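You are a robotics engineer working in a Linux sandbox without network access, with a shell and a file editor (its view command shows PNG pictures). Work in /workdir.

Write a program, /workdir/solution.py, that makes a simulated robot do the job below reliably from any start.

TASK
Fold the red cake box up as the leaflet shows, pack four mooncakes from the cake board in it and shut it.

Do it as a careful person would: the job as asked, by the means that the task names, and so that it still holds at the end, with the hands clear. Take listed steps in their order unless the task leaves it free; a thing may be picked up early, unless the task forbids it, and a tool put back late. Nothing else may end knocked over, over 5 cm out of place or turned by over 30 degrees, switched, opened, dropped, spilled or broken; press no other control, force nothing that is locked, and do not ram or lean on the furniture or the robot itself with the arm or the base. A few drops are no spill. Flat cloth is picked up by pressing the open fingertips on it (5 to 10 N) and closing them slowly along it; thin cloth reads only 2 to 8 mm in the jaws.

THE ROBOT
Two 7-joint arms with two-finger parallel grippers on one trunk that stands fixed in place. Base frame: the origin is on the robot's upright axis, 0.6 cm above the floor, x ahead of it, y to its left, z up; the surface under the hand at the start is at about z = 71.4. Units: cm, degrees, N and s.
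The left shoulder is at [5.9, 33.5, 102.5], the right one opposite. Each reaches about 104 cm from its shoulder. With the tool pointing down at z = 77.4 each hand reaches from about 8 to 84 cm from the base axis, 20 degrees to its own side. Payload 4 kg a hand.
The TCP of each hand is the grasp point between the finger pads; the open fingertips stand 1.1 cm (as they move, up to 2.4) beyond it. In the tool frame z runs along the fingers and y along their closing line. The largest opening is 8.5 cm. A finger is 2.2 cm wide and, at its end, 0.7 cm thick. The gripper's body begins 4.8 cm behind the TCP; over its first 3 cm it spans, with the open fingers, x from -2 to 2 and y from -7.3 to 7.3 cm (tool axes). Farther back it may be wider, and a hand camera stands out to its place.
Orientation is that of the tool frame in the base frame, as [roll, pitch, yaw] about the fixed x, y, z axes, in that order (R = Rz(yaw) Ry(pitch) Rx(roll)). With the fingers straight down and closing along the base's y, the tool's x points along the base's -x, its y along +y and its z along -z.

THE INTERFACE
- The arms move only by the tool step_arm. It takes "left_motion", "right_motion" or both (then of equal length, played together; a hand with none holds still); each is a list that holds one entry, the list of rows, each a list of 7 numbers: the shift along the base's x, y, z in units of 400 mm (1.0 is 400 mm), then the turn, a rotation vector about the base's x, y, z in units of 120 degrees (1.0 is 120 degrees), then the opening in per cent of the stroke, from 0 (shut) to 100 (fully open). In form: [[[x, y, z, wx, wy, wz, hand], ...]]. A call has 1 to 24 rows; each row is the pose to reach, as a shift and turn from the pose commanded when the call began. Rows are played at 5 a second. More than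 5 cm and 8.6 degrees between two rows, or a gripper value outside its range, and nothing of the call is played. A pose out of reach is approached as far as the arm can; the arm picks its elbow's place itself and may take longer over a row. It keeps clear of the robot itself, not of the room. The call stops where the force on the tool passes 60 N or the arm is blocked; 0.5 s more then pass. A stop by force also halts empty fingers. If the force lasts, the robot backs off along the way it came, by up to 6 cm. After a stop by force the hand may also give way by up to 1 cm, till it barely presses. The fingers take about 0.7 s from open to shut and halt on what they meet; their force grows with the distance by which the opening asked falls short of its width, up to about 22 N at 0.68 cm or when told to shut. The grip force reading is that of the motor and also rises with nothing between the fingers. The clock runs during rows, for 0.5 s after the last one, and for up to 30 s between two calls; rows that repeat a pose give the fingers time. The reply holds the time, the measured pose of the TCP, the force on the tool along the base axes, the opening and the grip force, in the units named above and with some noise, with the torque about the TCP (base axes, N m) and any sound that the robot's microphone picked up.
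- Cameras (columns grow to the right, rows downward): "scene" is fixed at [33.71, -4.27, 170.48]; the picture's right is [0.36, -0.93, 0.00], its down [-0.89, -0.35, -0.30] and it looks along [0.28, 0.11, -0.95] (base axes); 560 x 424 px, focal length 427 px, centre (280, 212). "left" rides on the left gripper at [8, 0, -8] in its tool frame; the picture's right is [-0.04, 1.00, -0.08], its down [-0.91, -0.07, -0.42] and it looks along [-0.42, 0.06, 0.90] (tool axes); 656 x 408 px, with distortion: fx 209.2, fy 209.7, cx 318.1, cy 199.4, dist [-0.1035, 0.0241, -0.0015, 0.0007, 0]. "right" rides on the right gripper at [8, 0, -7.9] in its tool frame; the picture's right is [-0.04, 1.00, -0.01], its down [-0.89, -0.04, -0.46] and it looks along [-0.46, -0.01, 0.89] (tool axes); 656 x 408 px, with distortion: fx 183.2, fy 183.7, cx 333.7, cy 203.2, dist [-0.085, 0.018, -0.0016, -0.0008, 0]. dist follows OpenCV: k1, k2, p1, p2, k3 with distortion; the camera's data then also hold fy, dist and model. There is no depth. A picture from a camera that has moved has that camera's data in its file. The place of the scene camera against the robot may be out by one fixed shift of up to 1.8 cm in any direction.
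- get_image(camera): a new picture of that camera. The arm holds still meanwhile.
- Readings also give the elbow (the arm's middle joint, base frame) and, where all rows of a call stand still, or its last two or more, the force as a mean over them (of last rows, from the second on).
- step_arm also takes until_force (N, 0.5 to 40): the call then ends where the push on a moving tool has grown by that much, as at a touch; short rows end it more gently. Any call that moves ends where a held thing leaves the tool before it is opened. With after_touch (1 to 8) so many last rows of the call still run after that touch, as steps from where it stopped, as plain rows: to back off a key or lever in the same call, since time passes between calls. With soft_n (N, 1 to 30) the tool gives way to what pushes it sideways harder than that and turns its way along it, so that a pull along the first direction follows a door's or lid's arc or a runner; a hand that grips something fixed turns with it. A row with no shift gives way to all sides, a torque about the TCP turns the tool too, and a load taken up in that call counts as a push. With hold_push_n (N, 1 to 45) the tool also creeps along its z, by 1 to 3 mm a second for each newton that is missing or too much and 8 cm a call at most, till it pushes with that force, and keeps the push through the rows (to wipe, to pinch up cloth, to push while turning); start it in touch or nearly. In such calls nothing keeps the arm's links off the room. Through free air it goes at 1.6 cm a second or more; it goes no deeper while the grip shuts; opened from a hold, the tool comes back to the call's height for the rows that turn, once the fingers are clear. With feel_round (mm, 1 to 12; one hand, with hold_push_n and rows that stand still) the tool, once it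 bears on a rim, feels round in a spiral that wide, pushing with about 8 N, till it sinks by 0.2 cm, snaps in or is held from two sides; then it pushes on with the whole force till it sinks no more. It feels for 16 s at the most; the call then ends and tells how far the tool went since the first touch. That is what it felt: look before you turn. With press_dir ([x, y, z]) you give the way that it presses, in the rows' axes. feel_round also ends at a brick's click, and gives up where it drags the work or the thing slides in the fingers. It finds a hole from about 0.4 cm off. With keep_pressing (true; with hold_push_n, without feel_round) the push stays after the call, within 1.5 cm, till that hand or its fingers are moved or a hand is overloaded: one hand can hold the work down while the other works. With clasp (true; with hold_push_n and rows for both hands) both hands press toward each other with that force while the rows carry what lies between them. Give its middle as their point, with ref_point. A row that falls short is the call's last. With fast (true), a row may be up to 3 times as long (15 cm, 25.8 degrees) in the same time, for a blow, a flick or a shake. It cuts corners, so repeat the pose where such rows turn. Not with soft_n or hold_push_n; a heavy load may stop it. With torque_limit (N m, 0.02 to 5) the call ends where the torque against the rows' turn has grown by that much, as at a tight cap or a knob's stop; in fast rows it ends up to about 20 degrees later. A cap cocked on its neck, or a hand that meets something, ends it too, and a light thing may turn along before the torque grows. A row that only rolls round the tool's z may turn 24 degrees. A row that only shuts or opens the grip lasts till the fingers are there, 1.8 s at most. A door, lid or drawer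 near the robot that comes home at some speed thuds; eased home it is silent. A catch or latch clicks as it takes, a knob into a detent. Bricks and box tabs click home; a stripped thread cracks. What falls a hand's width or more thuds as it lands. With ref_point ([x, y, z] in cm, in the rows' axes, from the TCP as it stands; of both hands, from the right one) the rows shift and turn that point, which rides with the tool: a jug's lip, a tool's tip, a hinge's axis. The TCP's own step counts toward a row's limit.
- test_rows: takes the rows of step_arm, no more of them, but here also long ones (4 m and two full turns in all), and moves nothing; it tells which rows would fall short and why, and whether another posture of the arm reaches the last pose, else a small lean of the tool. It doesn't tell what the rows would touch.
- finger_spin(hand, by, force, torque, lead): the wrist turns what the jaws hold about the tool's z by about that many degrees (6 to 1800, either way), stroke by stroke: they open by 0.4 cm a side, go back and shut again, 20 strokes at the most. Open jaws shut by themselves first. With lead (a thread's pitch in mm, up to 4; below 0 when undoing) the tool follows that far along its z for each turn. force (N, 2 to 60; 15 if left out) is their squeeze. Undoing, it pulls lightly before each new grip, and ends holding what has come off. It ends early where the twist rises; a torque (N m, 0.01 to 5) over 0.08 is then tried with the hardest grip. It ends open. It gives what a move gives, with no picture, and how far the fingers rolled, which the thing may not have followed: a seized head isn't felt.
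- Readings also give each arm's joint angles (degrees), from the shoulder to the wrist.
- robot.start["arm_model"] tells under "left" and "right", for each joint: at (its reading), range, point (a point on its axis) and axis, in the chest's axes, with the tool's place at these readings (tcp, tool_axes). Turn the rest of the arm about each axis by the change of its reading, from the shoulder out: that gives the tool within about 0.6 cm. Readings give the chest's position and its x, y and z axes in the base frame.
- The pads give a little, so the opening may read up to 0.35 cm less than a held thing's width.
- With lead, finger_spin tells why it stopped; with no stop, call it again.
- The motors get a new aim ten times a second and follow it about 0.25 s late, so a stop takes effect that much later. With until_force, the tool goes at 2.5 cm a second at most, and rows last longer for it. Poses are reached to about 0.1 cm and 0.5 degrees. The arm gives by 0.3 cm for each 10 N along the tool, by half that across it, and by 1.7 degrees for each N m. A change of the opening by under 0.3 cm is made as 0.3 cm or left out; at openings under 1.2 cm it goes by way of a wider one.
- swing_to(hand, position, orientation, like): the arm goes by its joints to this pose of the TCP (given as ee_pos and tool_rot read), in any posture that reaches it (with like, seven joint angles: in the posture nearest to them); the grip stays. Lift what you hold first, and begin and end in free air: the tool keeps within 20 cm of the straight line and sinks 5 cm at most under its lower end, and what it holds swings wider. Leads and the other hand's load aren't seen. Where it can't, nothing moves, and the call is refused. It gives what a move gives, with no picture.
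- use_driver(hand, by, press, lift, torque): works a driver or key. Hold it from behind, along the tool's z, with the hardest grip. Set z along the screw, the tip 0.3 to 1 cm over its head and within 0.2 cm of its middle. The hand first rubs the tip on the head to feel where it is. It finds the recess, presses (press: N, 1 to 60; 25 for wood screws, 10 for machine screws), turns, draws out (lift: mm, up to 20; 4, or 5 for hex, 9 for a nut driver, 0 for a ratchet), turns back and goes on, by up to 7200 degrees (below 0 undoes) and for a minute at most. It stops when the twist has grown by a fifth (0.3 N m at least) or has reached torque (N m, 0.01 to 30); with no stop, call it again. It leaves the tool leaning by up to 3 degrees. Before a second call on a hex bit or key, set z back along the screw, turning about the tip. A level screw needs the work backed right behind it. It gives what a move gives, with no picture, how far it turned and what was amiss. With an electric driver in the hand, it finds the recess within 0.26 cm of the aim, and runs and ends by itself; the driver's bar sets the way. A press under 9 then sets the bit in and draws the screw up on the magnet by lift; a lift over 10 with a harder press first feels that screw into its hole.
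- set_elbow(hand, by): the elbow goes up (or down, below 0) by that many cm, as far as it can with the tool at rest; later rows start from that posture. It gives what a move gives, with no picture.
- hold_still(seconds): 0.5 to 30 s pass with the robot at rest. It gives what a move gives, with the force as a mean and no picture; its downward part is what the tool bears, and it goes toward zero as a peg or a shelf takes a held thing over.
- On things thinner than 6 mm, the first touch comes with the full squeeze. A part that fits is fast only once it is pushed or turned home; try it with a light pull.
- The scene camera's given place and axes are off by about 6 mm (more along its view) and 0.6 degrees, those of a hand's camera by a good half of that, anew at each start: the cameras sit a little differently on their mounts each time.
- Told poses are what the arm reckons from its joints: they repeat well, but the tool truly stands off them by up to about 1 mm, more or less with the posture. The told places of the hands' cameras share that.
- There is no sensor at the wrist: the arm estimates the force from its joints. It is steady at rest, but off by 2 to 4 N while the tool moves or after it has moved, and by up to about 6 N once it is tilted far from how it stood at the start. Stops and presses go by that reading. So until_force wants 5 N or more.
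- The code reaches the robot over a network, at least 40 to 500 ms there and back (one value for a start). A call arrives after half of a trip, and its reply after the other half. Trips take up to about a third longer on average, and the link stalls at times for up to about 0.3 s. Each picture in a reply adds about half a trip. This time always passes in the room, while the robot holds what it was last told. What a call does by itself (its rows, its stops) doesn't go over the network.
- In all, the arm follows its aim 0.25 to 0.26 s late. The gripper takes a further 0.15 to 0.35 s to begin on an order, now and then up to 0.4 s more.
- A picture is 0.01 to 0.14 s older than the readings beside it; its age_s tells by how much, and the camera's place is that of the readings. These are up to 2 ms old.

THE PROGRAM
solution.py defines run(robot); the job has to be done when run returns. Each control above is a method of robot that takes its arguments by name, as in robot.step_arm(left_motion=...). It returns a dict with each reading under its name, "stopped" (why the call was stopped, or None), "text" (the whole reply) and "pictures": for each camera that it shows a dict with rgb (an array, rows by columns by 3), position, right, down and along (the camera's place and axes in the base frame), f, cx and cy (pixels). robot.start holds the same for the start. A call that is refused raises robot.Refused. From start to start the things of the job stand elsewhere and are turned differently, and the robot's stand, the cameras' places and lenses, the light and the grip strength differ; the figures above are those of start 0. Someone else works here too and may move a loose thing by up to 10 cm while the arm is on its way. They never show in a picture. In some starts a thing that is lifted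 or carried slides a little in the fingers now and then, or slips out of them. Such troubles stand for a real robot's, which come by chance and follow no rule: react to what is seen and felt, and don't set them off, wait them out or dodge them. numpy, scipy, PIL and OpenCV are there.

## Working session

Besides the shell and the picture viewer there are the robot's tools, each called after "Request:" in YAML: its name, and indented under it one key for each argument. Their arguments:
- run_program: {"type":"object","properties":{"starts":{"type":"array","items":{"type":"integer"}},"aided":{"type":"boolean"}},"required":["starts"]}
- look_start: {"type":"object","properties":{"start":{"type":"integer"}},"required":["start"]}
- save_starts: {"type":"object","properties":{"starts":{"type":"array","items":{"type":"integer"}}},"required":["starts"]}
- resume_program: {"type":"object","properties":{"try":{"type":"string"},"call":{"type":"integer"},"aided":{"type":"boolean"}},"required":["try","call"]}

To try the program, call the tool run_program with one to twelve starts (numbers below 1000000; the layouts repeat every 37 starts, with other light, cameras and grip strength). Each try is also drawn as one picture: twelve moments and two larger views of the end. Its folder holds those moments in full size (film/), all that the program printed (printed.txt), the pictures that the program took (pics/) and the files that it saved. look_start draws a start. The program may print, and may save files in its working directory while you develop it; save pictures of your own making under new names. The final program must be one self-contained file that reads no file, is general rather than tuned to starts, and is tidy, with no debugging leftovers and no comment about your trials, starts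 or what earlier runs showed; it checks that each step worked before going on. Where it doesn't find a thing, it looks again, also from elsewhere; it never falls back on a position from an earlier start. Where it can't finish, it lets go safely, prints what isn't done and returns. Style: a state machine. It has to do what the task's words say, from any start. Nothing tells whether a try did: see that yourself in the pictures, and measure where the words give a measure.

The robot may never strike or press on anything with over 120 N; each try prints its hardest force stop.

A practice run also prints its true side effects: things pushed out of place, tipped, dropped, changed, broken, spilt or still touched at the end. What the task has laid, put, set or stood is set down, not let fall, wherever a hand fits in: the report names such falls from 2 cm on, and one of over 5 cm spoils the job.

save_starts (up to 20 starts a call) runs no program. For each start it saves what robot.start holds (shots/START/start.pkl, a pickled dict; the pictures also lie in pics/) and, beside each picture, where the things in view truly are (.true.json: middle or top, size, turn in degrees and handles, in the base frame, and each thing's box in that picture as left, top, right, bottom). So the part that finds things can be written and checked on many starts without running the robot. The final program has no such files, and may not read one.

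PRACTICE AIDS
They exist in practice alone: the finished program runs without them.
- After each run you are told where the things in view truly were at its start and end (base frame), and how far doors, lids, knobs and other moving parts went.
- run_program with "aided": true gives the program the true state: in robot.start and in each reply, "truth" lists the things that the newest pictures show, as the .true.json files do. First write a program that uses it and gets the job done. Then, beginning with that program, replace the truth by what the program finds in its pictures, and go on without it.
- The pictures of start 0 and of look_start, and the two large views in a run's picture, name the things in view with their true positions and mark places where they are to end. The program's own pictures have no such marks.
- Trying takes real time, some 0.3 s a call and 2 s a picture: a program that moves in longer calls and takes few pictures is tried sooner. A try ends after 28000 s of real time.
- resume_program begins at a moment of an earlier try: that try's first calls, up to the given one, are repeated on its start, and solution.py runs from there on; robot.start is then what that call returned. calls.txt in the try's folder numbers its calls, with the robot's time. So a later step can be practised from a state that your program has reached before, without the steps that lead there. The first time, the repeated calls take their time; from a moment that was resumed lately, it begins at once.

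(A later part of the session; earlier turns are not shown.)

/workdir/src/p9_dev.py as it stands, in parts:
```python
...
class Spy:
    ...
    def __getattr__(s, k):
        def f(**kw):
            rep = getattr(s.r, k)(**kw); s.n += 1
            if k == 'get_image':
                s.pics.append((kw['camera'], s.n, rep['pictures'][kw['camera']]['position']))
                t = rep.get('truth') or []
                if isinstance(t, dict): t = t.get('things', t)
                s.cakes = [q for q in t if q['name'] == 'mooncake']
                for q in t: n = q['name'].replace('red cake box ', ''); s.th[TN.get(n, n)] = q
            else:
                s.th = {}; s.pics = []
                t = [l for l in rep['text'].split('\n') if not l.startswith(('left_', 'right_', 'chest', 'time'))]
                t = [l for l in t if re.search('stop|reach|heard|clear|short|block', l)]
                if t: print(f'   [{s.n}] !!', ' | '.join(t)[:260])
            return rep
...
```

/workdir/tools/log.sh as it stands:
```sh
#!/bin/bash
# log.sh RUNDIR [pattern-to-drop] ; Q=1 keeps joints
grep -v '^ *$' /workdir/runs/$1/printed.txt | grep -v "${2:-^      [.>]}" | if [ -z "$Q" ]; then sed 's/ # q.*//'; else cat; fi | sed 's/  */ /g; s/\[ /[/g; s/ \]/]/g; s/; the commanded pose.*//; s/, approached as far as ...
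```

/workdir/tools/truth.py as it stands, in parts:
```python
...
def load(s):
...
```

```bash
cd /workdir && sed -i "s/if re.search('stop|reach|heard|clear|short|block', l)\]/if re.search('stopped|reach|heard|clear|short|block', l)]/" src/p9_dev.py; Q=1 tools/log.sh 055_start21 zzz | sed -n '/=== 2/,/Setback/p' | head -14; Q=1 tools/log.sh 055_start2 'stops so far: 1, the hardest at 6. N$' | sed -n '/=== 12/,$p' | head -44
```

```text
=== 2 map the table (after call 7)
 .[8] r [20. -15.3 26.] give [-0.02 -0.05 0.03] gap 0.0 39.1 # q [61 28 72 98 -27 74 -163] el [17 -16 139]
 .[9] l [-0. -0.1 14.] give [-0.01 -0.06 0.01] gap 0.0 36.7 # q [26 45 -17 72 13 65 136] el [33 20 132]
 .[11] l [-0. 6.9 27.] give [-0.01 -0.11 -0.02] gap 0.0 36.4 # q [36 46 18 45 -13 91 -3] el [31 16 132]
 .[13] l [-0.1 12. 17.] give [-0.06 0.02 -0.] gap 0.0 36.9 # q [27 54 3 47 -2 80 75] el [36 18 127]
 .[15] l [-36.1 5.8 26.] give [-0.05 -0.05 0.06] gap 0.0 36.9 # q [-28 18 -32 97 10 68 174] el [17 40 142]
 [17] !! right hand out of reach: row 6 (row 6: joint 6, 7 at its end; short by 1.5 cm and 8.0 degrees)
 .[17] r [15. -12. 22.9] give [0. 0. 0.] gap 0.0 39.3 # q [60 74 121 95 -69 117 -175] el [27 1 114]
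 [18] !! right hand out of reach: row 1
 [19] !! right hand out of reach: row 1 (row 1: joint 6, 7 at its end; short by 1.2 cm and 6.0 degrees)
 .[19] r [15. -12. 22.9] give [0. 0. 0.] gap 0.0 39.1 # q [60 74 121 95 -69 117 -175] el [27 1 114]
Setback at "map the table": a pose is out of reach
=== 2 map the table (after call 21)
 .[22] r [19.9 -15.8 26.] give [0.02 -0.02 -0.01] gap 0.0 39.5 # q [62 55 107 98 -53 100 -136] el [23 -3 126]
=== 12 roll the inner wall in (after call 205)
 .[206] r [19.6 -4.1 17.1] give [0.02 -0. 0.12] gap 0.0 25.6 # q [21 40 -25 77 18 67 132] el [31 -24 135]
 .[207] l [-0.1 2. 12.] give [-0.06 0.03 -0.05] gap 0.0 23.7 # q [-11 48 -26 79 -3 68 28] el [36 39 131]
 [208] look r [51.1 17.8 -81.] err [-0.08 0.04] 0.3 ag [0.96] 
 .[209] l [-0.1 2. 0.9] give [-0.07 0.03 -0.11] gap 0.0 24.0 # q [-10 58 -24 82 -1 55 31] el [41 40 125]
 .[210] l [-0.1 2.1 0.3] give [-0.07 0.07 1.8] gap 0.0 23.1 # q [-10 59 -25 82 0 55 31] el [41 40 124]
 [211] look r [51.1 17.8 -81.] err [-0.09 0.09] 0.3 ag [0.93] 
 .[212] r [2.5 -15.9 10.9] give [-0.03 -0.03 0.1] gap 3.0 0.1 # q [55 31 -1 117 -18 4 65] el [19 -16 139]
 .[213] r [2.5 -16. 5.7] give [0.01 -0.1 0.14] gap 3.0 0.0 # q [52 38 -6 118 -17 -6 65] el [22 -13 136]
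 .[214] r [2.3 -7. 5.4] give [-0.15 0.01 0.64] gap 3.25 1.8 # q [42 43 -8 106 -12 2 68] el [28 -14 133]
 .[215] r [2.4 -7. 4.6] give [-0.14 0.02 0.6] gap 3.45 1.2 # q [42 44 -8 106 -12 1 68] el [28 -14 133]
 .[216] r [2.3 -7. 4.2] give [-0.15 0.07 0.88] gap 3.12 4.6 # q [39 45 -10 101 -17 10 74] el [30 -15 132]
 .[217] r [2.4 -7.4 3.4] give [-0.07 -0.13 0.56] gap 1.88 9.7 # q [36 48 -12 95 -17 21 73] el [32 -15 131]
 .[218] r [2.5 -7.4 3.] give [-0.05 0.1 0.46] gap 1.93 3.0 # q [34 51 -12 88 -18 31 73] el [33 -15 129]
 .[219] r [2.4 -7.5 2.8] give [-0.05 0.17 0.72] gap 1.75 9.2 # q [33 51 -13 88 -18 31 73] el [34 -16 129]
 .[220] r [2.4 -7.5 2.8] give [-0.05 0.25 1.] gap 1.75 26.3 # q [34 51 -13 89 -18 30 73] el [33 -15 129]
 .[221] l [-0.1 2. 0.9] give [-0.06 0.03 -0.03] gap 0.0 23.5 # q [-10 58 -25 82 0 55 30] el [41 40 125]
 .[222] l [-0.1 2. 12.] give [-0.08 0.04 0.01] gap 0.0 23.9 # q [-11 48 -27 79 -3 68 28] el [36 40 131]
 .[223] l [-4. -7.7 6.] give [-0.04 -0.04 -0.03] gap 0.0 23.5 # q [-44 51 -39 125 -36 21 41] el [29 56 129]
 .[224] l [-4.1 -7.7 4.8] give [-0.07 0.05 0.82] gap 0.0 23.5 # q [-44 53 -40 124 -36 20 42] el [29 57 128]
 .[225] l [-4.1 -7.7 4.8] give [-0.08 0.04 1.61] gap 0.0 22.9 # q [-44 53 -40 124 -36 20 42] el [29 57 128]
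 [226] !! stops so far: 1, the hardest at 60 N | stopped in row 4 (left hand): the force on the tool passed its limit at 60 N (the readings are from after the stop)
 .[226] l [-4.2 -7.6 4.9] give [0. 0. 0.] gap 0.0 23.4 # q [-45 53 -40 124 -36 20 42] el [29 57 128]
Setback at "roll the inner wall in": stopped in row 4 (left hand): the force on the tool passed its limit at 60 N (the readings are from after the stop)
 .[227] l [-9.5 -7.5 16.1] give [0.04 0.02 -0.05] gap 0.0 23.5 # q [-53 34 -38 120 -32 45 35] el [20 52 138]
 .[228] r [5.4 -7.3 17.1] give [-0.03 0.29 0.94] gap 1.6 16.8 # q [31 36 -12 86 -15 47 69] el [28 -21 136]
 .[230] l [-19.8 2.1 16.9] give [0.08 -0.04 -0.09] gap 0.0 23.3 # q [-44 42 -64 97 40 68 150] el [25 53 134]
 .[231] r [19.5 -3.8 18.] give [-0.03 0.36 0.97] gap 1.6 31.7 # q [22 39 -22 76 14 68 135] el [31 -24 135]
 .[232] r [19.6 -4.2 17.] give [-0.01 -0.04 -0.] gap 1.6 31.8 # q [23 39 -22 78 15 66 134] el [31 -23 135]
 [234] look lr [51.1 17.8 -81.] err [-12.87 3.58] -79.0 ag [0.15 0.18 0.38 0.12] fr=48/88 ri=3/96 in=17/62 TILT 27
Setback at "roll the inner wall in": the box does not look as it should
 .[235] l [-19.7 2. 25.4] give [0.11 -0.09 -0.06] gap 0.0 23.3 # q [-46 36 -68 88 34 79 155] el [22 51 137]
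 .[236] r [19.6 -4.2 17.1] give [-0.02 -0.04 0.02] gap 3.05 0.1 # q [23 39 -22 78 15 66 134] el [31 -23 135]
 .[237] r [19.6 -4.2 25.6] give [0.01 -0.01 0.02] gap 3.05 0.1 # q [22 35 -24 68 14 79 135] el [29 -24 137]
 .[238] l [-19.8 2.1 16.9] give [0.08 -0.09 -0.1] gap 0.0 23.8 # q [-44 42 -63 97 40 67 150] el [25 53 134]
 .[239] r [19.6 -4.1 17.] give [-0.02 0. -0.02] gap 0.0 25.7 # q [23 39 -21 78 15 66 134] el [30 -23 135]
 [241] look lr [51.1 17.8 -81.] err [-12.45 5.46] -68.2 ag [0.15 0.13 0.3 0.] fr=48/51 ri=3/56 in=17/35 
Setback at "roll the inner wall in": the box does not look as it should
 .[242] l [-19.8 2.1 25.4] give [0.06 -0.01 -0.03] gap 0.0 23.5 # q [-46 36 -68 88 34 79 155] el [22 51 137]
 .[243] r [19.6 -4.2 25.4] give [0. -0.04 -0.05] gap 0.0 25.8 # q [23 35 -23 68 13 79 136] el [28 -24 137]
 .[244] l [-19.8 2.1 16.9] give [0.13 -0.06 -0.13] gap 0.0 23.1 # q [-44 42 -64 97 40 67 150] el [25 53 134]
 .[245] r [19.6 -4.2 17.] give [-0.02 -0.07 -0.03] gap 0.0 26.2 # q [23 39 -21 78 14 66 134] el [30 -23 135]
 [247] look lr [51.1 17.8 -81.] err [-12.45 5.46] -68.2 ag [0.11 0.11 0.3 0.01] fr=48/51 ri=3/56 in=17/35 
Setback at "roll the inner wall in": the box does not look as it should
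```

```bash
cd /workdir && python3 - <<'E'
import pickle,numpy as np
np.set_printoptions(precision=2,suppress=True,linewidth=200)
s=pickle.load(open('shots/0/start.pkl','rb')) if __import__('os').path.exists('shots/0/start.pkl') else pickle.load(open('shots/1/start.pkl','rb'))
for h in ('left','right'):
    m=s['arm_model'][h]
    print(h,{k:np.array(v).round(2).tolist() for k,v in m.items()})
E
ls *.py tools
```

```text
solution.py
t_in.py

tools:
cam.py
last.sh
log.sh
mont.py
orthoall.py
ov.py
sub.py
t_blank.py
t_cake.py
t_map.py
t_plan.py
truth.pyTraceback (most recent call last):
  File "<stdin>", line 6, in <module>
numpy._core._exceptions._UFuncOutputCastingError: Cannot cast ufunc 'multiply' output from dtype('float64') to dtype('bool') with casting rule 'same_kind'
```

```bash
cd /workdir && for s in 1 31; do echo "## $s"; tools/log.sh 055_start$s | sed -n '/=== 19/,$p' | grep -v "look l" | cut -c1-150 | tail -32; done; tools/log.sh 055_start1 | grep -E "Setback|!!" | head -8;  tools/log.sh 055_start31 | grep -E "Setback|!!" | head -8
```

```text
## 1
=== 19 pack the cakes (after call 467)
 [471] cakes 4/4 [-0.1 0.1 -0.1] dD-0.1 [0. 0. -0.1] dD0.0 [-0.2 -0. -0.1] dD0.0 [-0. -0.2 -0.1] dD-0.9 IN [-3.4 3.6 1.6] [3.2 3.6 1.6] [-3.3 -3. 1.6]
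 [473] cakes 3/4 [-0.2 0.3 -0.1] dD-0.3 [-0.2 0.4 -0.1] dD-0.5 [-0.4 0.4 -0.1] dD-0.2 IN [-3.4 3.6 1.6] [3.2 3.6 1.6] [-3.3 -3. 1.6]
 [475] cakes 3/4 [-0. 0.4 -0.1] dD-0.4 [-0.2 0.7 -0.1] dD-1.0 [-0.1 0.4 -0.1] dD-0.4 IN [-3.4 3.6 1.6] [3.2 3.6 1.6] [-3.3 -3. 1.6]
 [477] cakes 3/4 [-0.1 0.1 -0.1] dD-0.3 [-0.2 -0. -0.1] dD-0.1 [-0.1 0.1 -0.1] dD-0.2 IN [-3.4 3.6 1.6] [3.2 3.6 1.6] [-3.3 -3. 1.6]
 [479] cakes 1/4 [-0.2 0. -0.1] dD-0.8 IN [-3.4 3.6 1.6] [3.2 3.6 1.6] [-3.3 -3. 1.6]
 [480] !! right hand out of reach: row 8 (row 8: joint 4 at its end; short by 0.6 cm and 4.0 degrees)
 [481] !! right hand out of reach: row 1
 [482] !! right hand out of reach: row 1 (row 1: joint 4 at its end; short by 0.6 cm and 3.0 degrees)
Setback at "pack the cakes": a pose is out of reach
=== 19 pack the cakes (after call 483)
 [487] cakes 4/4 [-0. 0. -0.1] dD0.0 [-0.1 0.1 -0.1] dD-0.1 [-0.2 -0. -0.1] dD0.0 [-0. -0.2 -0.1] dD-0.9 IN [-3.3 3.6 1.6] [3.2 3.6 1.6] [-3.3 -3. 1.6
 [489] cakes 3/4 [-0.2 0.3 -0.1] dD-0.3 [-0.2 0.5 -0.1] dD-0.5 [-0.4 0.4 -0.1] dD-0.2 IN [-3.3 3.6 1.6] [3.2 3.6 1.6] [-3.3 -3. 1.6]
 [491] cakes 2/4 [-0.1 0.5 -0.1] dD-0.4 [-0.2 0.7 -0.1] dD-1.0 IN [-3.3 3.6 1.6] [3.2 3.6 1.6] [-3.3 -3. 1.6]
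 [493] cakes 3/4 [-0.1 0.2 -0.1] dD-0.3 [-0.2 -0. -0.1] dD-0.2 [-0.1 0. -0.1] dD-0.2 IN [-3.3 3.6 1.6] [3.2 3.6 1.6] [-3.3 -3. 1.6]
 [495] cakes 1/4 [-0.3 0. -0.1] dD-0.8 IN [-3.3 3.6 1.6] [3.2 3.6 1.6] [-3.3 -3. 1.6]
 [496] !! right hand out of reach: row 8 (row 8: joint 4 at its end; short by 0.6 cm and 4.0 degrees)
 [497] !! right hand out of reach: row 1
 [498] !! right hand out of reach: row 1 (row 1: joint 4 at its end; short by 0.6 cm and 3.0 degrees)
Setback at "pack the cakes": a pose is out of reach
=== 19 pack the cakes (after call 499)
 [503] cakes 4/4 [-0.1 0. -0.1] dD-0.1 [0. 0. -0.1] dD0.0 [-0.2 -0. -0.1] dD0.0 [0. -0.1 -0.1] dD-0.9 IN [-3.3 3.6 1.6] [3.2 3.6 1.6] [-3.3 -3. 1.6]
 [505] cakes 3/4 [-0.1 0.3 -0.1] dD-0.3 [-0.2 0.5 -0.1] dD-0.6 [-0.3 0.4 -0.1] dD-0.3 IN [-3.3 3.6 1.6] [3.2 3.6 1.6] [-3.3 -3. 1.6]
 [507] cakes 2/4 [-0. 0.4 -0.1] dD-0.4 [-0.1 0.7 -0.1] dD-0.9 IN [-3.3 3.6 1.6] [3.2 3.6 1.6] [-3.3 -3. 1.6]
 [509] cakes 3/4 [-0.1 0.1 -0.1] dD-0.3 [-0.2 -0.1 -0.1] dD-0.1 [-0.1 0. -0.1] dD-0.2 IN [-3.3 3.6 1.6] [3.2 3.6 1.6] [-3.3 -3. 1.6]
 [511] cakes 1/4 [-0.2 0. -0.1] dD-0.8 IN [-3.3 3.6 1.6] [3.2 3.6 1.6] [-3.3 -3. 1.6]
 [512] !! right hand out of reach: row 8 (row 8: joint 4 at its end; short by 0.6 cm and 4.0 degrees)
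 [513] !! right hand out of reach: row 1
 [514] !! right hand out of reach: row 1 (row 1: joint 4 at its end; short by 0.6 cm and 3.0 degrees)
Setback at "pack the cakes": a pose is out of reach
Not done: pack the cakes; shut the lid
=== end after call 515
## 31
=== 19 pack the cakes (after call 437)
 [441] cakes 3/4 [-0. -0. -0.1] dD0.0 [-0.1 0.1 -0.1] dD0.0 [0.4 -0.1 -0.2] dD-0.8 IN [-3. 3.6 1.8] [3.5 3.3 1.8]
 [443] cakes 2/4 [-0. 0.4 -0.1] dD0.1 [-0.1 0.3 -0.1] dD-0.2 IN [-3. 3.6 1.8] [3.5 3.3 1.8]
 [445] cakes 1/4 [0.1 0.5 -0.1] dD-0.2 IN [-3. 3.6 1.8] [3.5 3.3 1.8]
 [447] cakes 2/4 [0.3 0.3 -0.1] dD-0.1 [0.2 0.5 -0.1] dD0.0 IN [-3. 3.6 1.8] [3.5 3.3 1.8]
 [449] cakes 4/4 [0.3 -0.1 -0.2] dD-0.6 [0.2 -0. -0.2] dD-0.8 [0.1 -0.1 -0.1] dD-0.1 [0. 0. -0.1] dD0.0 IN [-3. 3.6 1.8] [3.5 3.3 1.8]
 [450] !! right hand out of reach: row 11 (row 11: joint 4 at its end; short by 0.6 cm and 4.0 degrees)
 [451] !! right hand out of reach: row 1
 [452] !! right hand out of reach: row 1 (row 1: joint 4 at its end; short by 0.5 cm and 3.0 degrees)
Setback at "pack the cakes": a pose is out of reach
=== 19 pack the cakes (after call 453)
 [457] cakes 3/4 [-0. -0. -0.1] dD0.0 [-0.1 0.1 -0.1] dD0.1 [0.5 -0.1 -0.2] dD-0.8 IN [-3. 3.5 1.8] [3.5 3.3 1.8]
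 [459] cakes 2/4 [-0.1 0.3 -0.1] dD-0.2 [-0. 0.4 -0.1] dD0.0 IN [-3. 3.5 1.8] [3.5 3.3 1.8]
 [461] cakes 1/4 [0.2 0.6 -0.1] dD-0.2 IN [-3. 3.5 1.8] [3.5 3.3 1.8]
 [463] cakes 2/4 [0.2 0.3 -0.1] dD-0.1 [0.2 0.6 -0.1] dD0.1 IN [-3. 3.5 1.8] [3.5 3.3 1.8]
 [465] cakes 4/4 [0.3 -0.1 -0.2] dD-0.6 [0.2 -0. -0.2] dD-0.8 [0.1 -0.1 -0.1] dD-0.1 [0. 0. -0.1] dD0.0 IN [-3. 3.5 1.8] [3.5 3.3 1.8]
 [466] !! right hand out of reach: row 11 (row 11: joint 4 at its end; short by 0.6 cm and 4.0 degrees)
 [467] !! right hand out of reach: row 1
 [468] !! right hand out of reach: row 1 (row 1: joint 4 at its end; short by 0.5 cm and 3.0 degrees)
Setback at "pack the cakes": a pose is out of reach
=== 19 pack the cakes (after call 469)
 [473] cakes 3/4 [-0. -0. -0.1] dD0.1 [-0.1 0.1 -0.1] dD0.1 [0.4 -0.1 -0.2] dD-0.8 IN [-3.1 3.5 1.8] [3.5 3.3 1.8]
 [475] cakes 2/4 [-0.1 0.3 -0.1] dD-0.2 [0. 0.4 -0.1] dD0.0 IN [-3.1 3.5 1.8] [3.5 3.3 1.8]
 [477] cakes 1/4 [0.1 0.5 -0.1] dD-0.2 IN [-3.1 3.5 1.8] [3.5 3.3 1.8]
 [479] cakes 2/4 [0.2 0.3 -0.1] dD-0.0 [0.3 0.5 -0.1] dD0.0 IN [-3.1 3.5 1.8] [3.5 3.3 1.8]
 [481] cakes 4/4 [0.2 -0. -0.2] dD-0.8 [0.3 -0.1 -0.2] dD-0.6 [0. 0. -0.1] dD0.0 [0.1 -0.1 -0.1] dD-0.1 IN [-3.1 3.5 1.8] [3.5 3.3 1.8]
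 [482] !! right hand out of reach: row 11 (row 11: joint 4 at its end; short by 0.6 cm and 4.0 degrees)
 [483] !! right hand out of reach: row 1
 [484] !! right hand out of reach: row 1 (row 1: joint 4 at its end; short by 0.5 cm and 2.0 degrees)
Setback at "pack the cakes": a pose is out of reach
Not done: pack the cakes; shut the lid
=== end after call 485
 [5] !! stopped in row 14 (left hand): the force on the tool changed by as much as was asked
Setback at "fold one side up": the left side is not up
 [250] !! heard: click, click
 [377] !! stopped in row 4 (right hand): the held thing left the tool
Setback at "pack the cakes": it slipped out of the fingers
 [464] !! right hand out of reach: row 8 (row 8: joint 4 at its end; short by 0.6 cm and 4.0 degrees)
 [465] !! right hand out of reach: row 1
 [466] !! right hand out of reach: row 1 (row 1: joint 4 at its end; short by 0.5 cm and 3.0 degrees)
 [7] !! stopped in row 14 (left hand): the force on the tool changed by as much as was asked
 [180] !! right hand out of reach: row 10 (row 10: the arm would meet the other arm; short by 0.3 cm and 3.0 degrees)
Setback at "fold the front wall up": a pose is out of reach
 [181] !! right hand out of reach: row 2 (row 2: the arm would meet the other arm; short by 1.1 cm and 0.0 degrees)
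 [182] !! right hand out of reach: row 1
 [183] !! right hand out of reach: row 1 (row 1: the arm would meet the other arm; short by 0.5 cm and 0.0 degrees)
 [184] !! right hand out of reach: row 1
 [204] !! right hand out of reach: row 11 (row 11: the arm would meet the other arm; short by 0.5 cm and 5.0 degrees)
```

```bash
cd /workdir && python3 - <<'E'
import pickle,numpy as np,glob
np.set_printoptions(precision=2,suppress=True,linewidth=200)
for i in sorted(int(f.split('/')[1]) for f in glob.glob('shots/*/start.pkl')):
    s=pickle.load(open(f'shots/{i}/start.pkl','rb'))
    l,r=np.round(s['left_joint angles']).astype(int),np.round(s['right_joint angles']).astype(int)
    if i<3 or abs(l-[-12,28,-45,81,20,78,146]).max()>25 or abs(r-[-7,30,-43,79,21,79,144]).max()>25: print(i,l,r,np.round(s['right_ee_pos']))
for h in ('left','right'):
    m=s['arm_model'][h]
    print(h,m['range'],list(m))
E
```

```text
0 [-12  28 -46  81  20  78 146] [ -7  30 -43  79  21  79 144] [ 51. -18. 102.]
1 [ -5  32 -43  76  22  81 142] [-23  28 -52  92  23  72 147] [ 48. -25.  99.]
2 [-13  27 -47  78  20  83 147] [ -2  21 -42  84  14  81 140] [ 44. -14. 106.]
4 [ 10  34 -29  68  16  82 143] [-37  25 -62  92  22  77 152] [ 46. -29. 103.]
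5 [-34  41 -85  85  41  91 131] [-24  26 -55  81  21  84 150] [ 49. -24. 107.]
6 [  4  35 -36  76  20  76 140] [  38   35   67   88  -33   79 -149] [ 53. -34.  99.]
9 [ 51  26   4  86  -2  68 133] [  -7   18   32   82  -10   82 -140] [ 44. -55. 107.]
12 [ 23  27 -19  79   9  75 137] [  35   34   67   90  -32   77 -144] [ 51. -37.  99.]
16 [ -5  31 -43  75  21  82 143] [  29   43   64   79  -39   81 -146] [ 58. -37.  96.]
17 [ 32  29  -9  79   4  72 139] [  15   19   51   88  -15   80 -143] [ 45. -48. 106.]
18 [ 25  26 -16  80   7  74 139] [  29   41   65   82  -37   80 -144] [ 56. -38.  97.]
21 [ 23  30 -18  86  10  66 137] [  39   28   68  106  -29   66 -140] [ 45. -39.  95.]
25 [ 24  22 -13  78   5  80 143] [   0   38   43   71  -25   80 -139] [ 56. -54.  99.]
28 [ 21  28 -20  85  10  69 137] [  38   27   68   84  -25   86 -151] [ 50. -36. 106.]
30 [ 13  25 -30  81  13  77 137] [  40   17   64   93  -16   80 -155] [ 45. -38. 106.]
33 [  4  22 -36  84  13  79 140] [-37  33 -77  85  32  87 140] [ 47. -27. 106.]
36 [-29  41 -79  85  40  87 131] [-25  44 -62  79  39  79 143] [ 57. -27.  97.]
left [[-175.0, 175.0], [-126.0, 126.0], [-175.0, 175.0], [2.0, 145.0], [-175.0, 175.0], [-117.0, 117.0], [-175.0, 175.0]] ['at', 'range', 'point', 'axis', 'slides', 'tcp', 'tool_axes']
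right [[-175.0, 175.0], [-126.0, 126.0], [-175.0, 175.0], [2.0, 145.0], [-175.0, 175.0], [-117.0, 117.0], [-175.0, 175.0]] ['at', 'range', 'point', 'axis', 'slides', 'tcp', 'tool_axes']
```

```bash
cd /workdir && Q=1 W=190 tools/log.sh 055_start31 zzz | sed -n '/=== 11/,/=== 12/p' | awk 'NR<=11 || (NR>=24 && /!!|Setback|look|===/)'; tools/log.sh 055_start31 | sed -n '/=== 12/,/=== 19/p' | grep -E "Setback|!!|===|lr"; tools/log.sh 055_start1 zzz | sed -n '/=== 3 /,/Setback/p' | head -22
```

```text
=== 11 fold the front wall up (after call 165)
 .[166] r [19.4 4.9 17.] give [0.02 0.04 -0.01] gap 0.0 14.1 # q [23 51 -36 60 28 76 126] el [36 -21 129]
 .[167] l [-0.1 2. 11.9] give [-0.06 -0.03 -0.07] gap 0.0 19.9 # q [-12 60 -35 58 13 88 46] el [41 41 124]
 [168] look r [54.6 24.4 -106.6] err [-0.01 -0.08] 0.3 ag [0.9 0.9] RFE=74/89 
 .[169] l [-0. 1.9 0.9] give [-0. -0.06 -0.09] gap 0.0 19.7 # q [-11 68 -32 62 15 77 47] el [44 41 119]
 .[170] l [-0. 1.9 0.3] give [-0.04 -0.05 1.84] gap 0.0 19.0 # q [-11 69 -32 61 15 77 48] el [44 41 118]
 [171] look r [54.6 24.4 -106.7] err [-0.04 -0.11] 0.2 ag [0.87 0.87] RFE=74/89 
 .[172] r [14. -19.2 12.] give [0.03 0.08 0.02] gap 0.0 13.7 # q [45 46 -31 80 26 58 83] el [28 -12 132]
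 .[173] r [0.1 -19. 0.9] give [0.11 -0.02 -0.09] gap 0.0 14.3 # q [57 73 -27 39 28 71 89] el [28 0 115]
 .[174] r [0.1 -19. 0.] give [0.07 -0.01 0.28] gap 0.0 14.1 # q [57 73 -27 39 28 70 89] el [29 0 115]
 .[175] r [0. -18.3 0.1] give [0.05 -0.08 0.12] gap 0.0 13.8 # q [56 74 -27 38 28 71 90] el [29 0 115]
 [183] !! right hand out of reach: row 1 (row 1: the arm would meet the other arm; short by 0.5 cm and 0.0 degrees)
 [184] !! right hand out of reach: row 1
 [189] look lr [56.3 23.8 -106.6] err [0.05 0.03] 0.2 ag [0.81 0.74 0.97 0.88] fr=6/1 in=4/18 RFE=75/89 
=== 11 fold the front wall up (after call 189)
 [192] look r [56.2 23.8 -106.] err [0.04 -0.05] 0.8 ag [0.86 0.87] RFE=75/89 
 [195] look r [56.2 23.8 -106.1] err [0.08 -0.06] 0.7 ag [0.79 0.79] RFE=75/89 
 [204] !! right hand out of reach: row 11 (row 11: the arm would meet the other arm; short by 0.5 cm and 5.0 degrees)
Setback at "fold the front wall up": a pose is out of reach
 [205] !! right hand out of reach: row 1 (row 1: the arm would meet the other arm; short by 0.4 cm and 0.0 degrees)
 [206] !! right hand out of reach: row 1
 [207] !! right hand out of reach: row 1 (row 1: the arm would meet the other arm; short by 0.5 cm and 0.0 degrees)
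 [208] !! right hand out of reach: row 1
 [213] look lr [59.8 21.1 -103.2] err [0.11 0.01] -0.0 ag [0.58 0.48 0.91 0.84] fr=11/0 in=4/24 RFE=75/89 
=== 11 fold the front wall up (after call 213)
 [216] look r [59.8 21.1 -102.3] err [0.1 -0.01] 0.9 ag [0.92] fr=10/0 in=4/24 RFE=75/89 
 [219] look r [59.8 21.1 -102.4] err [0.09 -0.06] 0.8 ag [0.86 0.86] fr=9/0 RFE=75/89 
 [240] look lr [60. 21.1 -103.2] err [0.07 -0.03] 0.0 ag [0.94 0.98] fr=50/49 in=37/38 RFE=75/89 
=== 12 roll the inner wall in (after call 240)
=== 12 roll the inner wall in (after call 240)
 [254] !! stopped in row 4 (right hand): the held thing left the tool
 [261] !! heard: click, click | stopped in row 7 (right hand): the held thing left the tool
 [272] look lr [60.2 21. -103.4] err [0.03 -0.05] -0.2 ag [0.97 0.93] fr=87/89 ri=87/87 in=93/92 
=== 13 make room for the lid (after call 272)
 [285] look lr [52.9 25. -103.9] err [0.06 -0.1] 0.4 ag [0.97 0.91] 
=== 14 raise the lid (after call 285)
 [305] look lr [53.3 24.9 -103.9] err [0.09 -0.13] 0.5 ag [0.93 0.79 0.93 0.79] ba=35/nan 
=== 15 fold the left wing in (after call 305)
 [320] look lr [53. 24.2 -101.6] err [0.11 -0.09] -0.0 ag [0.9 0.76 0.9 0.76] ba=28/nan LW=85/nan 
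=== 16 fold the right wing in (after call 320)
 [335] look lr [53. 24.7 -102.6] err [0.05 -0.11] 0.4 ag [0.92 0.92] ba=27/nan RW=87/90 
=== 17 fold the flap (after call 335)
 [357] look lr [52.7 24.1 -101.9] err [0.09 -0.12] 0.3 ag [0.91 0.85 0.92 0.85] ba=35/nan fl=40/nan 
=== 18 bring the box to the cakes (after call 357)
 [370] look lr [60.9 8.8 -71.1] err [-0.04 -0.14] 0.1 ag [0.99 0.96] 
=== 19 pack the cakes (after call 370)
=== 3 fold one side up (after call 23)
 .[24] l [-19.1 6. 17.] give [-0.06 -0.09 -0.] gap 0.0 35.6
 .[25] r [-0.1 0. 11.9] give [-0.09 0.01 -0.05] gap 0.0 33.4
 [26] look l [53.1 15.4 -69.2] err [0.1 -0.1] 0.3 ag [0.93] 
 .[27] r [-0. -0. 1.] give [-0.06 -0.06 -0.04] gap 0.0 33.1
 .[28] r [-0.2 0.4 0.3] give [-0.23 0.36 1.79] gap 0.0 34.0
 [29] look l [53.4 15.7 -69.2] err [0.12 -0.11] 0.4 ag [0.94] 
 .[30] l [-13.9 -0. 1.] give [0.03 -0.03 -0.01] gap 0.0 36.3
 .[31] l [-13.9 -0.1 -0.] give [0.04 -0.11 0.24] gap 0.0 35.6
 .[32] l [-13.2 -0.1 -0.] give [-0.07 -0.07 0.11] gap 0.0 36.4
 .[33] l [-12.5 -0. 0.] give [-1.07 -0.02 0.13] gap 0.0 36.9
 .[33] r [0.4 0.4 0.3] give [0.65 0.68 1.77] gap 0.0 33.9
 .[34] l [-10. -0.1 2.8] give [0.05 -0.07 0.01] gap 0.0 35.8
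 .[35] l [-14. -0. 3.2] give [0.05 -0.05 -0.] gap 0.0 36.4
 .[35] r [-0.3 0.4 0.3] give [-0.44 0.74 1.78] gap 0.0 33.8
 .[36] l [-14.3 -0.1 0.3] give [0.01 -0.07 -0.04] gap 0.0 36.2
 .[38] l [-5.3 -0.1 1.] give [0.01 -0.1 -0.05] gap 0.0 35.9
 .[40] l [-15.7 -0.1 9.1] give [0.04 -0.07 0.06] gap 0.0 35.8
 .[41] r [0.2 -0.4 0.9] give [0. -0. -0.02] gap 0.0 33.3
 .[42] r [0.1 -0.4 12.] give [-0.11 -0.01 -0.01] gap 0.0 33.5
 .[43] l [-19. 6.1 17.] give [0.06 -0.05 -0.01] gap 0.0 35.7
 .[44] r [18.3 -8.1 17.] give [-0.04 -0.05 0.02] gap 0.0 33.6
```

```bash
cd /workdir && tools/log.sh 055_start1 zzz | sed -n '/=== 3 /,/=== 4/p' | sed -n '23,40p'; echo; tools/log.sh 055_start2 zzz | sed -n '/=== 5 /,/=== 6/p' | sed -n '6,14p;23,38p'; echo;  tools/log.sh 055_start32 zzz | sed -n '/=== 3 /,/=== 4/p' | grep -E "look|Setb|===" 
```

```text
 [46] look lr [53.2 14.9 -67.4] err [-0.05 -0.19] -0.2 ag [0.91 1.] LS=5/2 LFE=-1/0 LBE=0/0 
Setback at "fold one side up": the left side is not up
 .[47] l [-19.3 7. 25.5] give [0.13 -0.11 0.01] gap 0.0 36.5
 .[48] r [17.3 -8.2 25.5] give [-0.08 0.04 0.02] gap 0.0 33.5
 .[49] l [-18.8 6.6 16.9] give [0.03 -0.13 -0.1] gap 0.0 35.9
 .[50] r [18.1 -8.6 16.9] give [0.01 -0.02 -0.06] gap 0.0 34.0
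 [52] look lr [53.3 14.9 -67.4] err [-0.03 -0.15] -0.1 ag [0.92 1.] LS=5/2 LFE=-1/0 LBE=0/0 
=== 3 fold one side up (after call 52)
 .[53] l [-18.8 6.6 16.9] give [0.01 -0.14 -0.06] gap 0.0 36.6
 .[54] r [-0.1 0.1 11.9] give [-0.07 0.06 -0.07] gap 0.0 33.4
 [55] look l [53.3 14.8 -67.1] err [0.1 -0.13] 0.2 ag [0.94] 
 .[56] r [-0.1 -0.1 1.] give [-0.1 -0.06 -0.02] gap 0.0 33.6
 .[57] r [-0.2 0.4 0.3] give [-0.23 0.38 1.75] gap 0.0 33.0
 [58] look l [53.7 15.2 -67.1] err [0.11 -0.14] 0.3 ag [0.9 0.9] 
 .[59] l [-13.9 -0.1 1.] give [0.03 -0.13 0.01] gap 0.0 36.5
 .[60] l [-13.9 -0.1 -0.] give [0.03 -0.11 0.23] gap 0.0 36.3
 .[61] l [-13.2 -0.1 0.] give [-0.06 -0.1 0.12] gap 0.0 37.1
 .[62] l [-12.7 -0. -0.] give [-1.25 -0.02 0.11] gap 0.0 37.2

 .[51] l [0. 0.1 0.3] give [-0.02 0.08 1.78] gap 0.0 23.3
 [52] look r [50.3 17.9 -80.7] err [-0.17 -0.24] 0.2 ag [0.95] 
 .[53] r [13.9 -0.1 1.1] give [-0.02 -0.05 0.11] gap 0.0 25.5
 .[54] r [13.9 -0.1 0.] give [0.04 -0.09 0.27] gap 0.0 25.3
 .[55] r [13.2 -0. 0.] give [0.09 -0.04 0.11] gap 0.0 22.0
 .[56] r [13.2 -0.1 0.1] give [1.72 -0.04 0.14] gap 0.0 22.2
 .[56] l [0. 0.2 0.3] give [-0.44 0.12 1.78] gap 0.0 22.9
 .[57] r [10.8 -0.1 2.9] give [0.01 -0.11 0.07] gap 0.0 25.7
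 .[58] r [14.1 -0.1 3.3] give [0. -0.06 0.07] gap 0.0 26.3
 [69] look lr [50.5 17.9 -80.8] err [-0.13 -0.2] 0.2 ag [0.99 0.98] RS=3/4 RFE=-2/0 RBE=1/0 
Setback at "fold the other side up": the right side is not up
 .[70] l [-20.2 2.2 25.5] give [-0.07 0.05 -0.02] gap 0.0 23.3
 .[71] r [19.4 -4.2 25.5] give [-0.02 0.04 0.02] gap 0.0 25.9
 .[72] l [-20. 2.3 17.] give [-0.09 0.05 -0.] gap 0.0 22.9
 .[73] r [19.6 -4.2 17.1] give [0.03 0. 0.09] gap 0.0 26.3
 [75] look lr [50.5 17.9 -80.8] err [-0.15 -0.2] 0.2 ag [0.99 0.97] RS=3/4 RFE=-2/0 RBE=1/0 
=== 5 fold the other side up (after call 75)
 .[76] r [19.6 -4.2 17.1] give [0.05 0. 0.09] gap 0.0 25.4
 .[77] l [-0. -0. 12.] give [-0.03 -0.02 -0.03] gap 0.0 23.5
 [78] look r [50.4 17.9 -80.9] err [-0.16 -0.24] 0.0 ag [0.97] 
 .[79] l [-0. 0.1 1.] give [-0.04 0.04 0.01] gap 0.0 23.4
 .[80] l [-0.1 0.1 0.3] give [-0.07 0.07 1.79] gap 0.0 23.5
 [81] look r [50.4 17.9 -80.8] err [-0.17 -0.24] 0.0 ag [0.94] 
 .[82] r [13.9 -0.1 1.1] give [-0.03 -0.05 0.07] gap 0.0 25.7
 .[83] r [13.8 -0. 0.] give [-0.05 0. 0.26] gap 0.0 25.8

=== 3 fold one side up (after call 23)
 [26] look l [45. 17. -42.8] err [0.03 -0.02] 0.1 ag [1.] 
 [29] look l [45.2 17.2 -42.6] err [0.05 -0.02] 0.1 ag [0.99] 
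 [46] look lr [45.4 16.8 -41.] err [-0.05 -0.1] 0.1 ag [0.99 0.98] LS=20/17 LFE=-1/nan LBE=-0/0 
Setback at "fold one side up": the left side is not up
 [52] look lr [45.4 16.8 -41.] err [-0.04 -0.08] 0.0 ag [0.99 0.99] LS=19/17 LFE=-1/nan LBE=0/0 
=== 3 fold one side up (after call 52)
 [55] look l [45.4 16.9 -41.1] err [-0. -0.04] -0.1 ag [1.] 
 [58] look l [45.6 17.1 -41.1] err [-0.01 -0.05] -0.2 ag [0.98] 
 [69] look lr [45.5 17. -41.2] err [-0.09 -0.04] 0.0 ag [0.99 0.99] LS=89/89 LFE=-30/nan LBE=-27/-31 
=== 4 turn the box to the hands (after call 69)
```

```bash
cd /workdir && python3 - <<'E'
import re,glob
for r in ['051_start8','051_start33','052_start8']+['055_start%d'%s for s in (1,2,26,31,32)]:
    L=[l for l in open(f'runs/{r}/printed.txt') if l.strip()]
    st=None;out=[]
    for i,l in enumerate(L):
        if l.startswith('==='): st=l.split()[1]
        m=re.match(r' +\.\[(\d+)\]',l)
        if st in('3','5','11') and m and i+4<len(L) and L[i+1].startswith(f'      .[{m[1]}]') and L[i+3][:13]==L[i+4][:13].replace(' l',' x')[:13] or (st in('3','5','11') and m and i+4<len(L) and L[i+1].startswith(f'      .[{m[1]}]') and L[i+4].startswith(f'      .[{int(m[1])+2}]')):
            g=lambda s:re.sub(' +',' ',' '.join(re.findall(r'\[[^\]]*\]',s)[1:3]))
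            print(r,st,g(l),'->',g(L[i+2]))
E
```

```text
051_start8 3 [68.2 26.6 71.2] [1.02 1.45 0.37] -> [67.3 25.5 74.3] [0.52 0.78 0.57]
051_start8 5 [48.8 30.1 71. ] [-0.04 1.79 0.11] -> [48.8 28.8 74.2] [0.02 1.04 0.41]
051_start8 11 [39.1 15.6 71. ] [-1.51 0.31 0.12] -> [41.6 15.1 73.9] [-0.14 0.05 -0.03]
051_start33 3 [48. 18.8 71.5] [-0.08 1.58 0.15] -> [48.1 17.5 74.5] [-0.01 1.05 0.31]
051_start33 5 [48.3 -3.2 71.5] [ 0.05 -1.72 0.17] -> [48.3 -1.9 74.5] [ 0.04 -1.15 0.31]
051_start33 11 [30.4 9.7 71.5] [-1.45 -0.09 0.12] -> [32. 9.9 74.6] [-1.09 0.02 0.12]
052_start8 11 [ -0. -18.2 -0. ] [-0.05 -1.67 0.1 ] -> [ -0.2 -15.8 3.1] [-0.18 -0.28 0.17]
055_start1 3 [-12.5 -0. 0. ] [-1.07 -0.02 0.13] -> [-10. -0.1 2.8] [ 0.05 -0.07 0.01]
055_start1 3 [-12.7 -0. -0. ] [-1.25 -0.02 0.11] -> [-11.1 -0. 2.9] [-0.8 -0.02 0.1 ]
055_start1 5 [13.1 0.1 -0. ] [1.59 0.16 0.09] -> [11.8 0.2 3.1] [1.07 0.22 0.27]
055_start1 11 [ -0.1 -17.9 -0. ] [-0.15 -1.32 0.09] -> [ -0.1 -15.4 2.9] [-0.1 -0.19 -0.06]
055_start2 3 [-13. -0. 0.] [-1.54 -0.02 0.13] -> [-11.8 -0. 3.1] [-1.17 -0. 0.26]
055_start2 5 [13.2 -0.1 0.1] [ 1.72 -0.04 0.14] -> [10.8 -0.1 2.9] [ 0.01 -0.11 0.07]
055_start2 5 [13.2 -0. 0.1] [1.73 0.02 0.14] -> [11.1 0.1 2.9] [0.37 0.15 0.06]
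055_start2 11 [ -0. -18.1 0. ] [-0.07 -1.53 0.1 ] -> [ 0.1 -15.7 2.9] [ 0.07 -0.27 -0.09]
055_start26 3 [-13.2 -0.1 0.1] [-1.67 -0.07 0.16] -> [-12.1 -0. 2.8] [-1.33 -0.03 0.05]
055_start26 5 [13.1 -0.1 0. ] [ 1.59 -0.03 0.12] -> [11.8 -0. 3.2] [1.14 0.01 0.34]
055_start26 11 [ -0.1 -18.4 0. ] [-0.08 -1.81 0.13] -> [ -0.1 -16.6 3.5] [-0.08 -0.86 0.55]
055_start31 3 [13. 0.1 0.3] [1.53 0.17 0.41] -> [11.5 0.2 3.4] [0.89 0.18 0.58]
055_start31 5 [-13.2 -0. 0.1] [-1.74 -0.02 0.14] -> [-11.8 -0. 3.2] [-1.03 -0.03 0.42]
055_start31 11 [ 0. -18.1 0.1] [ 0.04 -1.58 0.13] -> [ 0. -16.5 3.5] [ 0.04 -1.08 0.46]
055_start31 11 [ 0.1 -19.2 3.5] [ 0.16 0. -0.03] -> [ 0.1 -19.4 0.3] [ 0.14 0.03 -0.07]
055_start31 11 [ -0.1 -17.9 0.1] [-0.13 -1.37 0.17] -> [ -0.1 -15.5 3. ] [-0.1 -0.32 0.03]
055_start31 11 [ -0. -19.2 3.6] [-0.02 -0.02 0.07] -> [ -0. -19.4 0.3] [-0.04 0.03 -0.02]
055_start31 11 [ 0. -17.7 0.1] [-0. -1.15 0.21] -> [ -0. -15.1 3. ] [-0.03 -0.15 0.02]
055_start32 3 [-12.7 -0. 0. ] [-1.21 0.01 0.11] -> [-11.1 -0.1 2.8] [-0.85 -0.05 0.01]
055_start32 5 [13.1 0.1 -0. ] [1.65 0.07 0.13] -> [12. 0.1 3. ] [1.19 0.13 0.24]
055_start32 11 [ 0. -18.1 -0. ] [-0.02 -1.53 0.12] -> [ -0.2 -15.7 3.1] [-0.15 -0.35 0.15]
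```

```bash
cd /workdir && Q=1 W=190 tools/log.sh 055_start1 zzz | grep -E "\[(37[2-9]|38[0-1]|47[89]|48[0-2])\]"; python3 - <<'E'
import pickle,numpy as np
from scipy.spatial.transform import Rotation as R
np.set_printoptions(precision=1,suppress=True,linewidth=200)
s=pickle.load(open('shots/1/start.pkl','rb')); m=s['arm_model']['right']
def fk(q):
    P=np.array(m['point']+[m['tcp']],float);A=np.array(m['axis']+m['tool_axes'],float)
    for i in range(7):
        r=R.from_rotvec(A[i]*np.radians(q[i]-m['at'][i])); P[i+1:]=r.apply(P[i+1:]-P[i])+P[i]; A[i+1:]=r.apply(A[i+1:])
    return P+s['chest position'],A
P,A=fk(m['at']);print(P.tolist()); 
for q4 in (2,10,20,30,40):
    P,A=fk([0,60,0,q4,0,60,0]); print(q4,np.linalg.norm(P[5]-P[1]),np.linalg.norm(P[7]-31*A[9]-P[5]))
E
```

```text
 .[372] r [20.4 16.6 2.] give [-0.07 0.01 0.04] gap 5.4 0.1 # q [18 64 -3 50 3 66 24] el [42 -22 121]
 .[373] r [20.4 16.6 2.1] give [-0.08 0.01 0.07] gap 5.28 0.0 # q [18 64 -3 51 3 66 24] el [42 -22 121]
 .[374] r [20.4 16.6 2.] give [-0.09 0. 0.01] gap 5.2 0.3 # q [18 64 -3 51 3 66 24] el [42 -22 121]
 .[375] r [20.4 16.6 2.] give [-0.1 0. -0.03] gap 5.12 1.8 # q [18 64 -3 51 3 66 24] el [42 -22 121]
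 .[376] r [20.4 16.6 2.1] give [-0.08 0.03 0.08] gap 5.08 6.7 # q [18 64 -3 50 3 66 24] el [42 -22 121]
 [377] !! stopped in row 4 (right hand): the held thing left the tool
 .[377] r [20.5 16.6 4.8] give [0. 0. 0.] gap 4.95 0.0 # q [18 62 -3 50 3 68 24] el [41 -22 122]
 .[378] r [20.5 16.5 15.7] give [-0.04 0. 0.01] gap 4.95 0.0 # q [18 57 -4 41 3 82 24] el [40 -23 126]
 .[379] l [-30.1 -1.5 24.7] give [0.12 -0.05 -0.02] gap 0.0 38.0 # q [-48 27 -60 96 24 72 162] el [18 47 140]
 [380] look l [50.2 7.7 -84.8] err [0.1 0.05] 1.2 ag [0.93] 
 .[381] r [3.9 -0. 17.1] give [-0.11 -0.04 0.05] gap 0.0 35.0 # q [32 43 -16 68 11 71 48] el [31 -18 133]
 .[478] r [7.3 17.2 21.9] give [0. 0.06 -0.07] gap 0.0 37.8 # q [20 58 -38 35 34 83 140] el [39 -22 125]
 [479] cakes 1/4 [-0.2 0. -0.1] dD-0.8 IN [-3.4 3.6 1.6] [3.2 3.6 1.6] [-3.3 -3. 1.6]
 [480] !! right hand out of reach: row 8 (row 8: joint 4 at its end; short by 0.6 cm and 4.0 degrees)
 .[480] r [13.4 20.9 18.6] give [0. 0. 0.] gap 8.53 0.0 # q [24 72 -29 4 30 100 99] el [43 -18 115]
 [481] !! right hand out of reach: row 1
 [482] !! right hand out of reach: row 1 (row 1: joint 4 at its end; short by 0.6 cm and 3.0 degrees)
 .[482] r [13.8 21.1 18.3] give [0. 0. 0.] gap 8.53 0.2 # q [24 73 -27 2 29 101 96] el [43 -17 115]
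[[6.01, -33.0, 89.64], [5.8, -33.49, 102.48], [14.78, -38.06, 120.96000000000001], [23.76, -41.5, 139.68], [40.08, -30.16, 133.37], [48.48999999999999, -24.65, 130.04], [48.43, -24.61, 113.29], [48.38999999999999, -24.58, 99.09]]
2 73.49885534604508 0.05123288658983495
10 73.23703960441343 0.051232886589801276
20 72.4190652681624 0.05123288658982512
30 71.06226383137464 0.05123288658981705
40 69.17768550808546 0.05123288658982337
```

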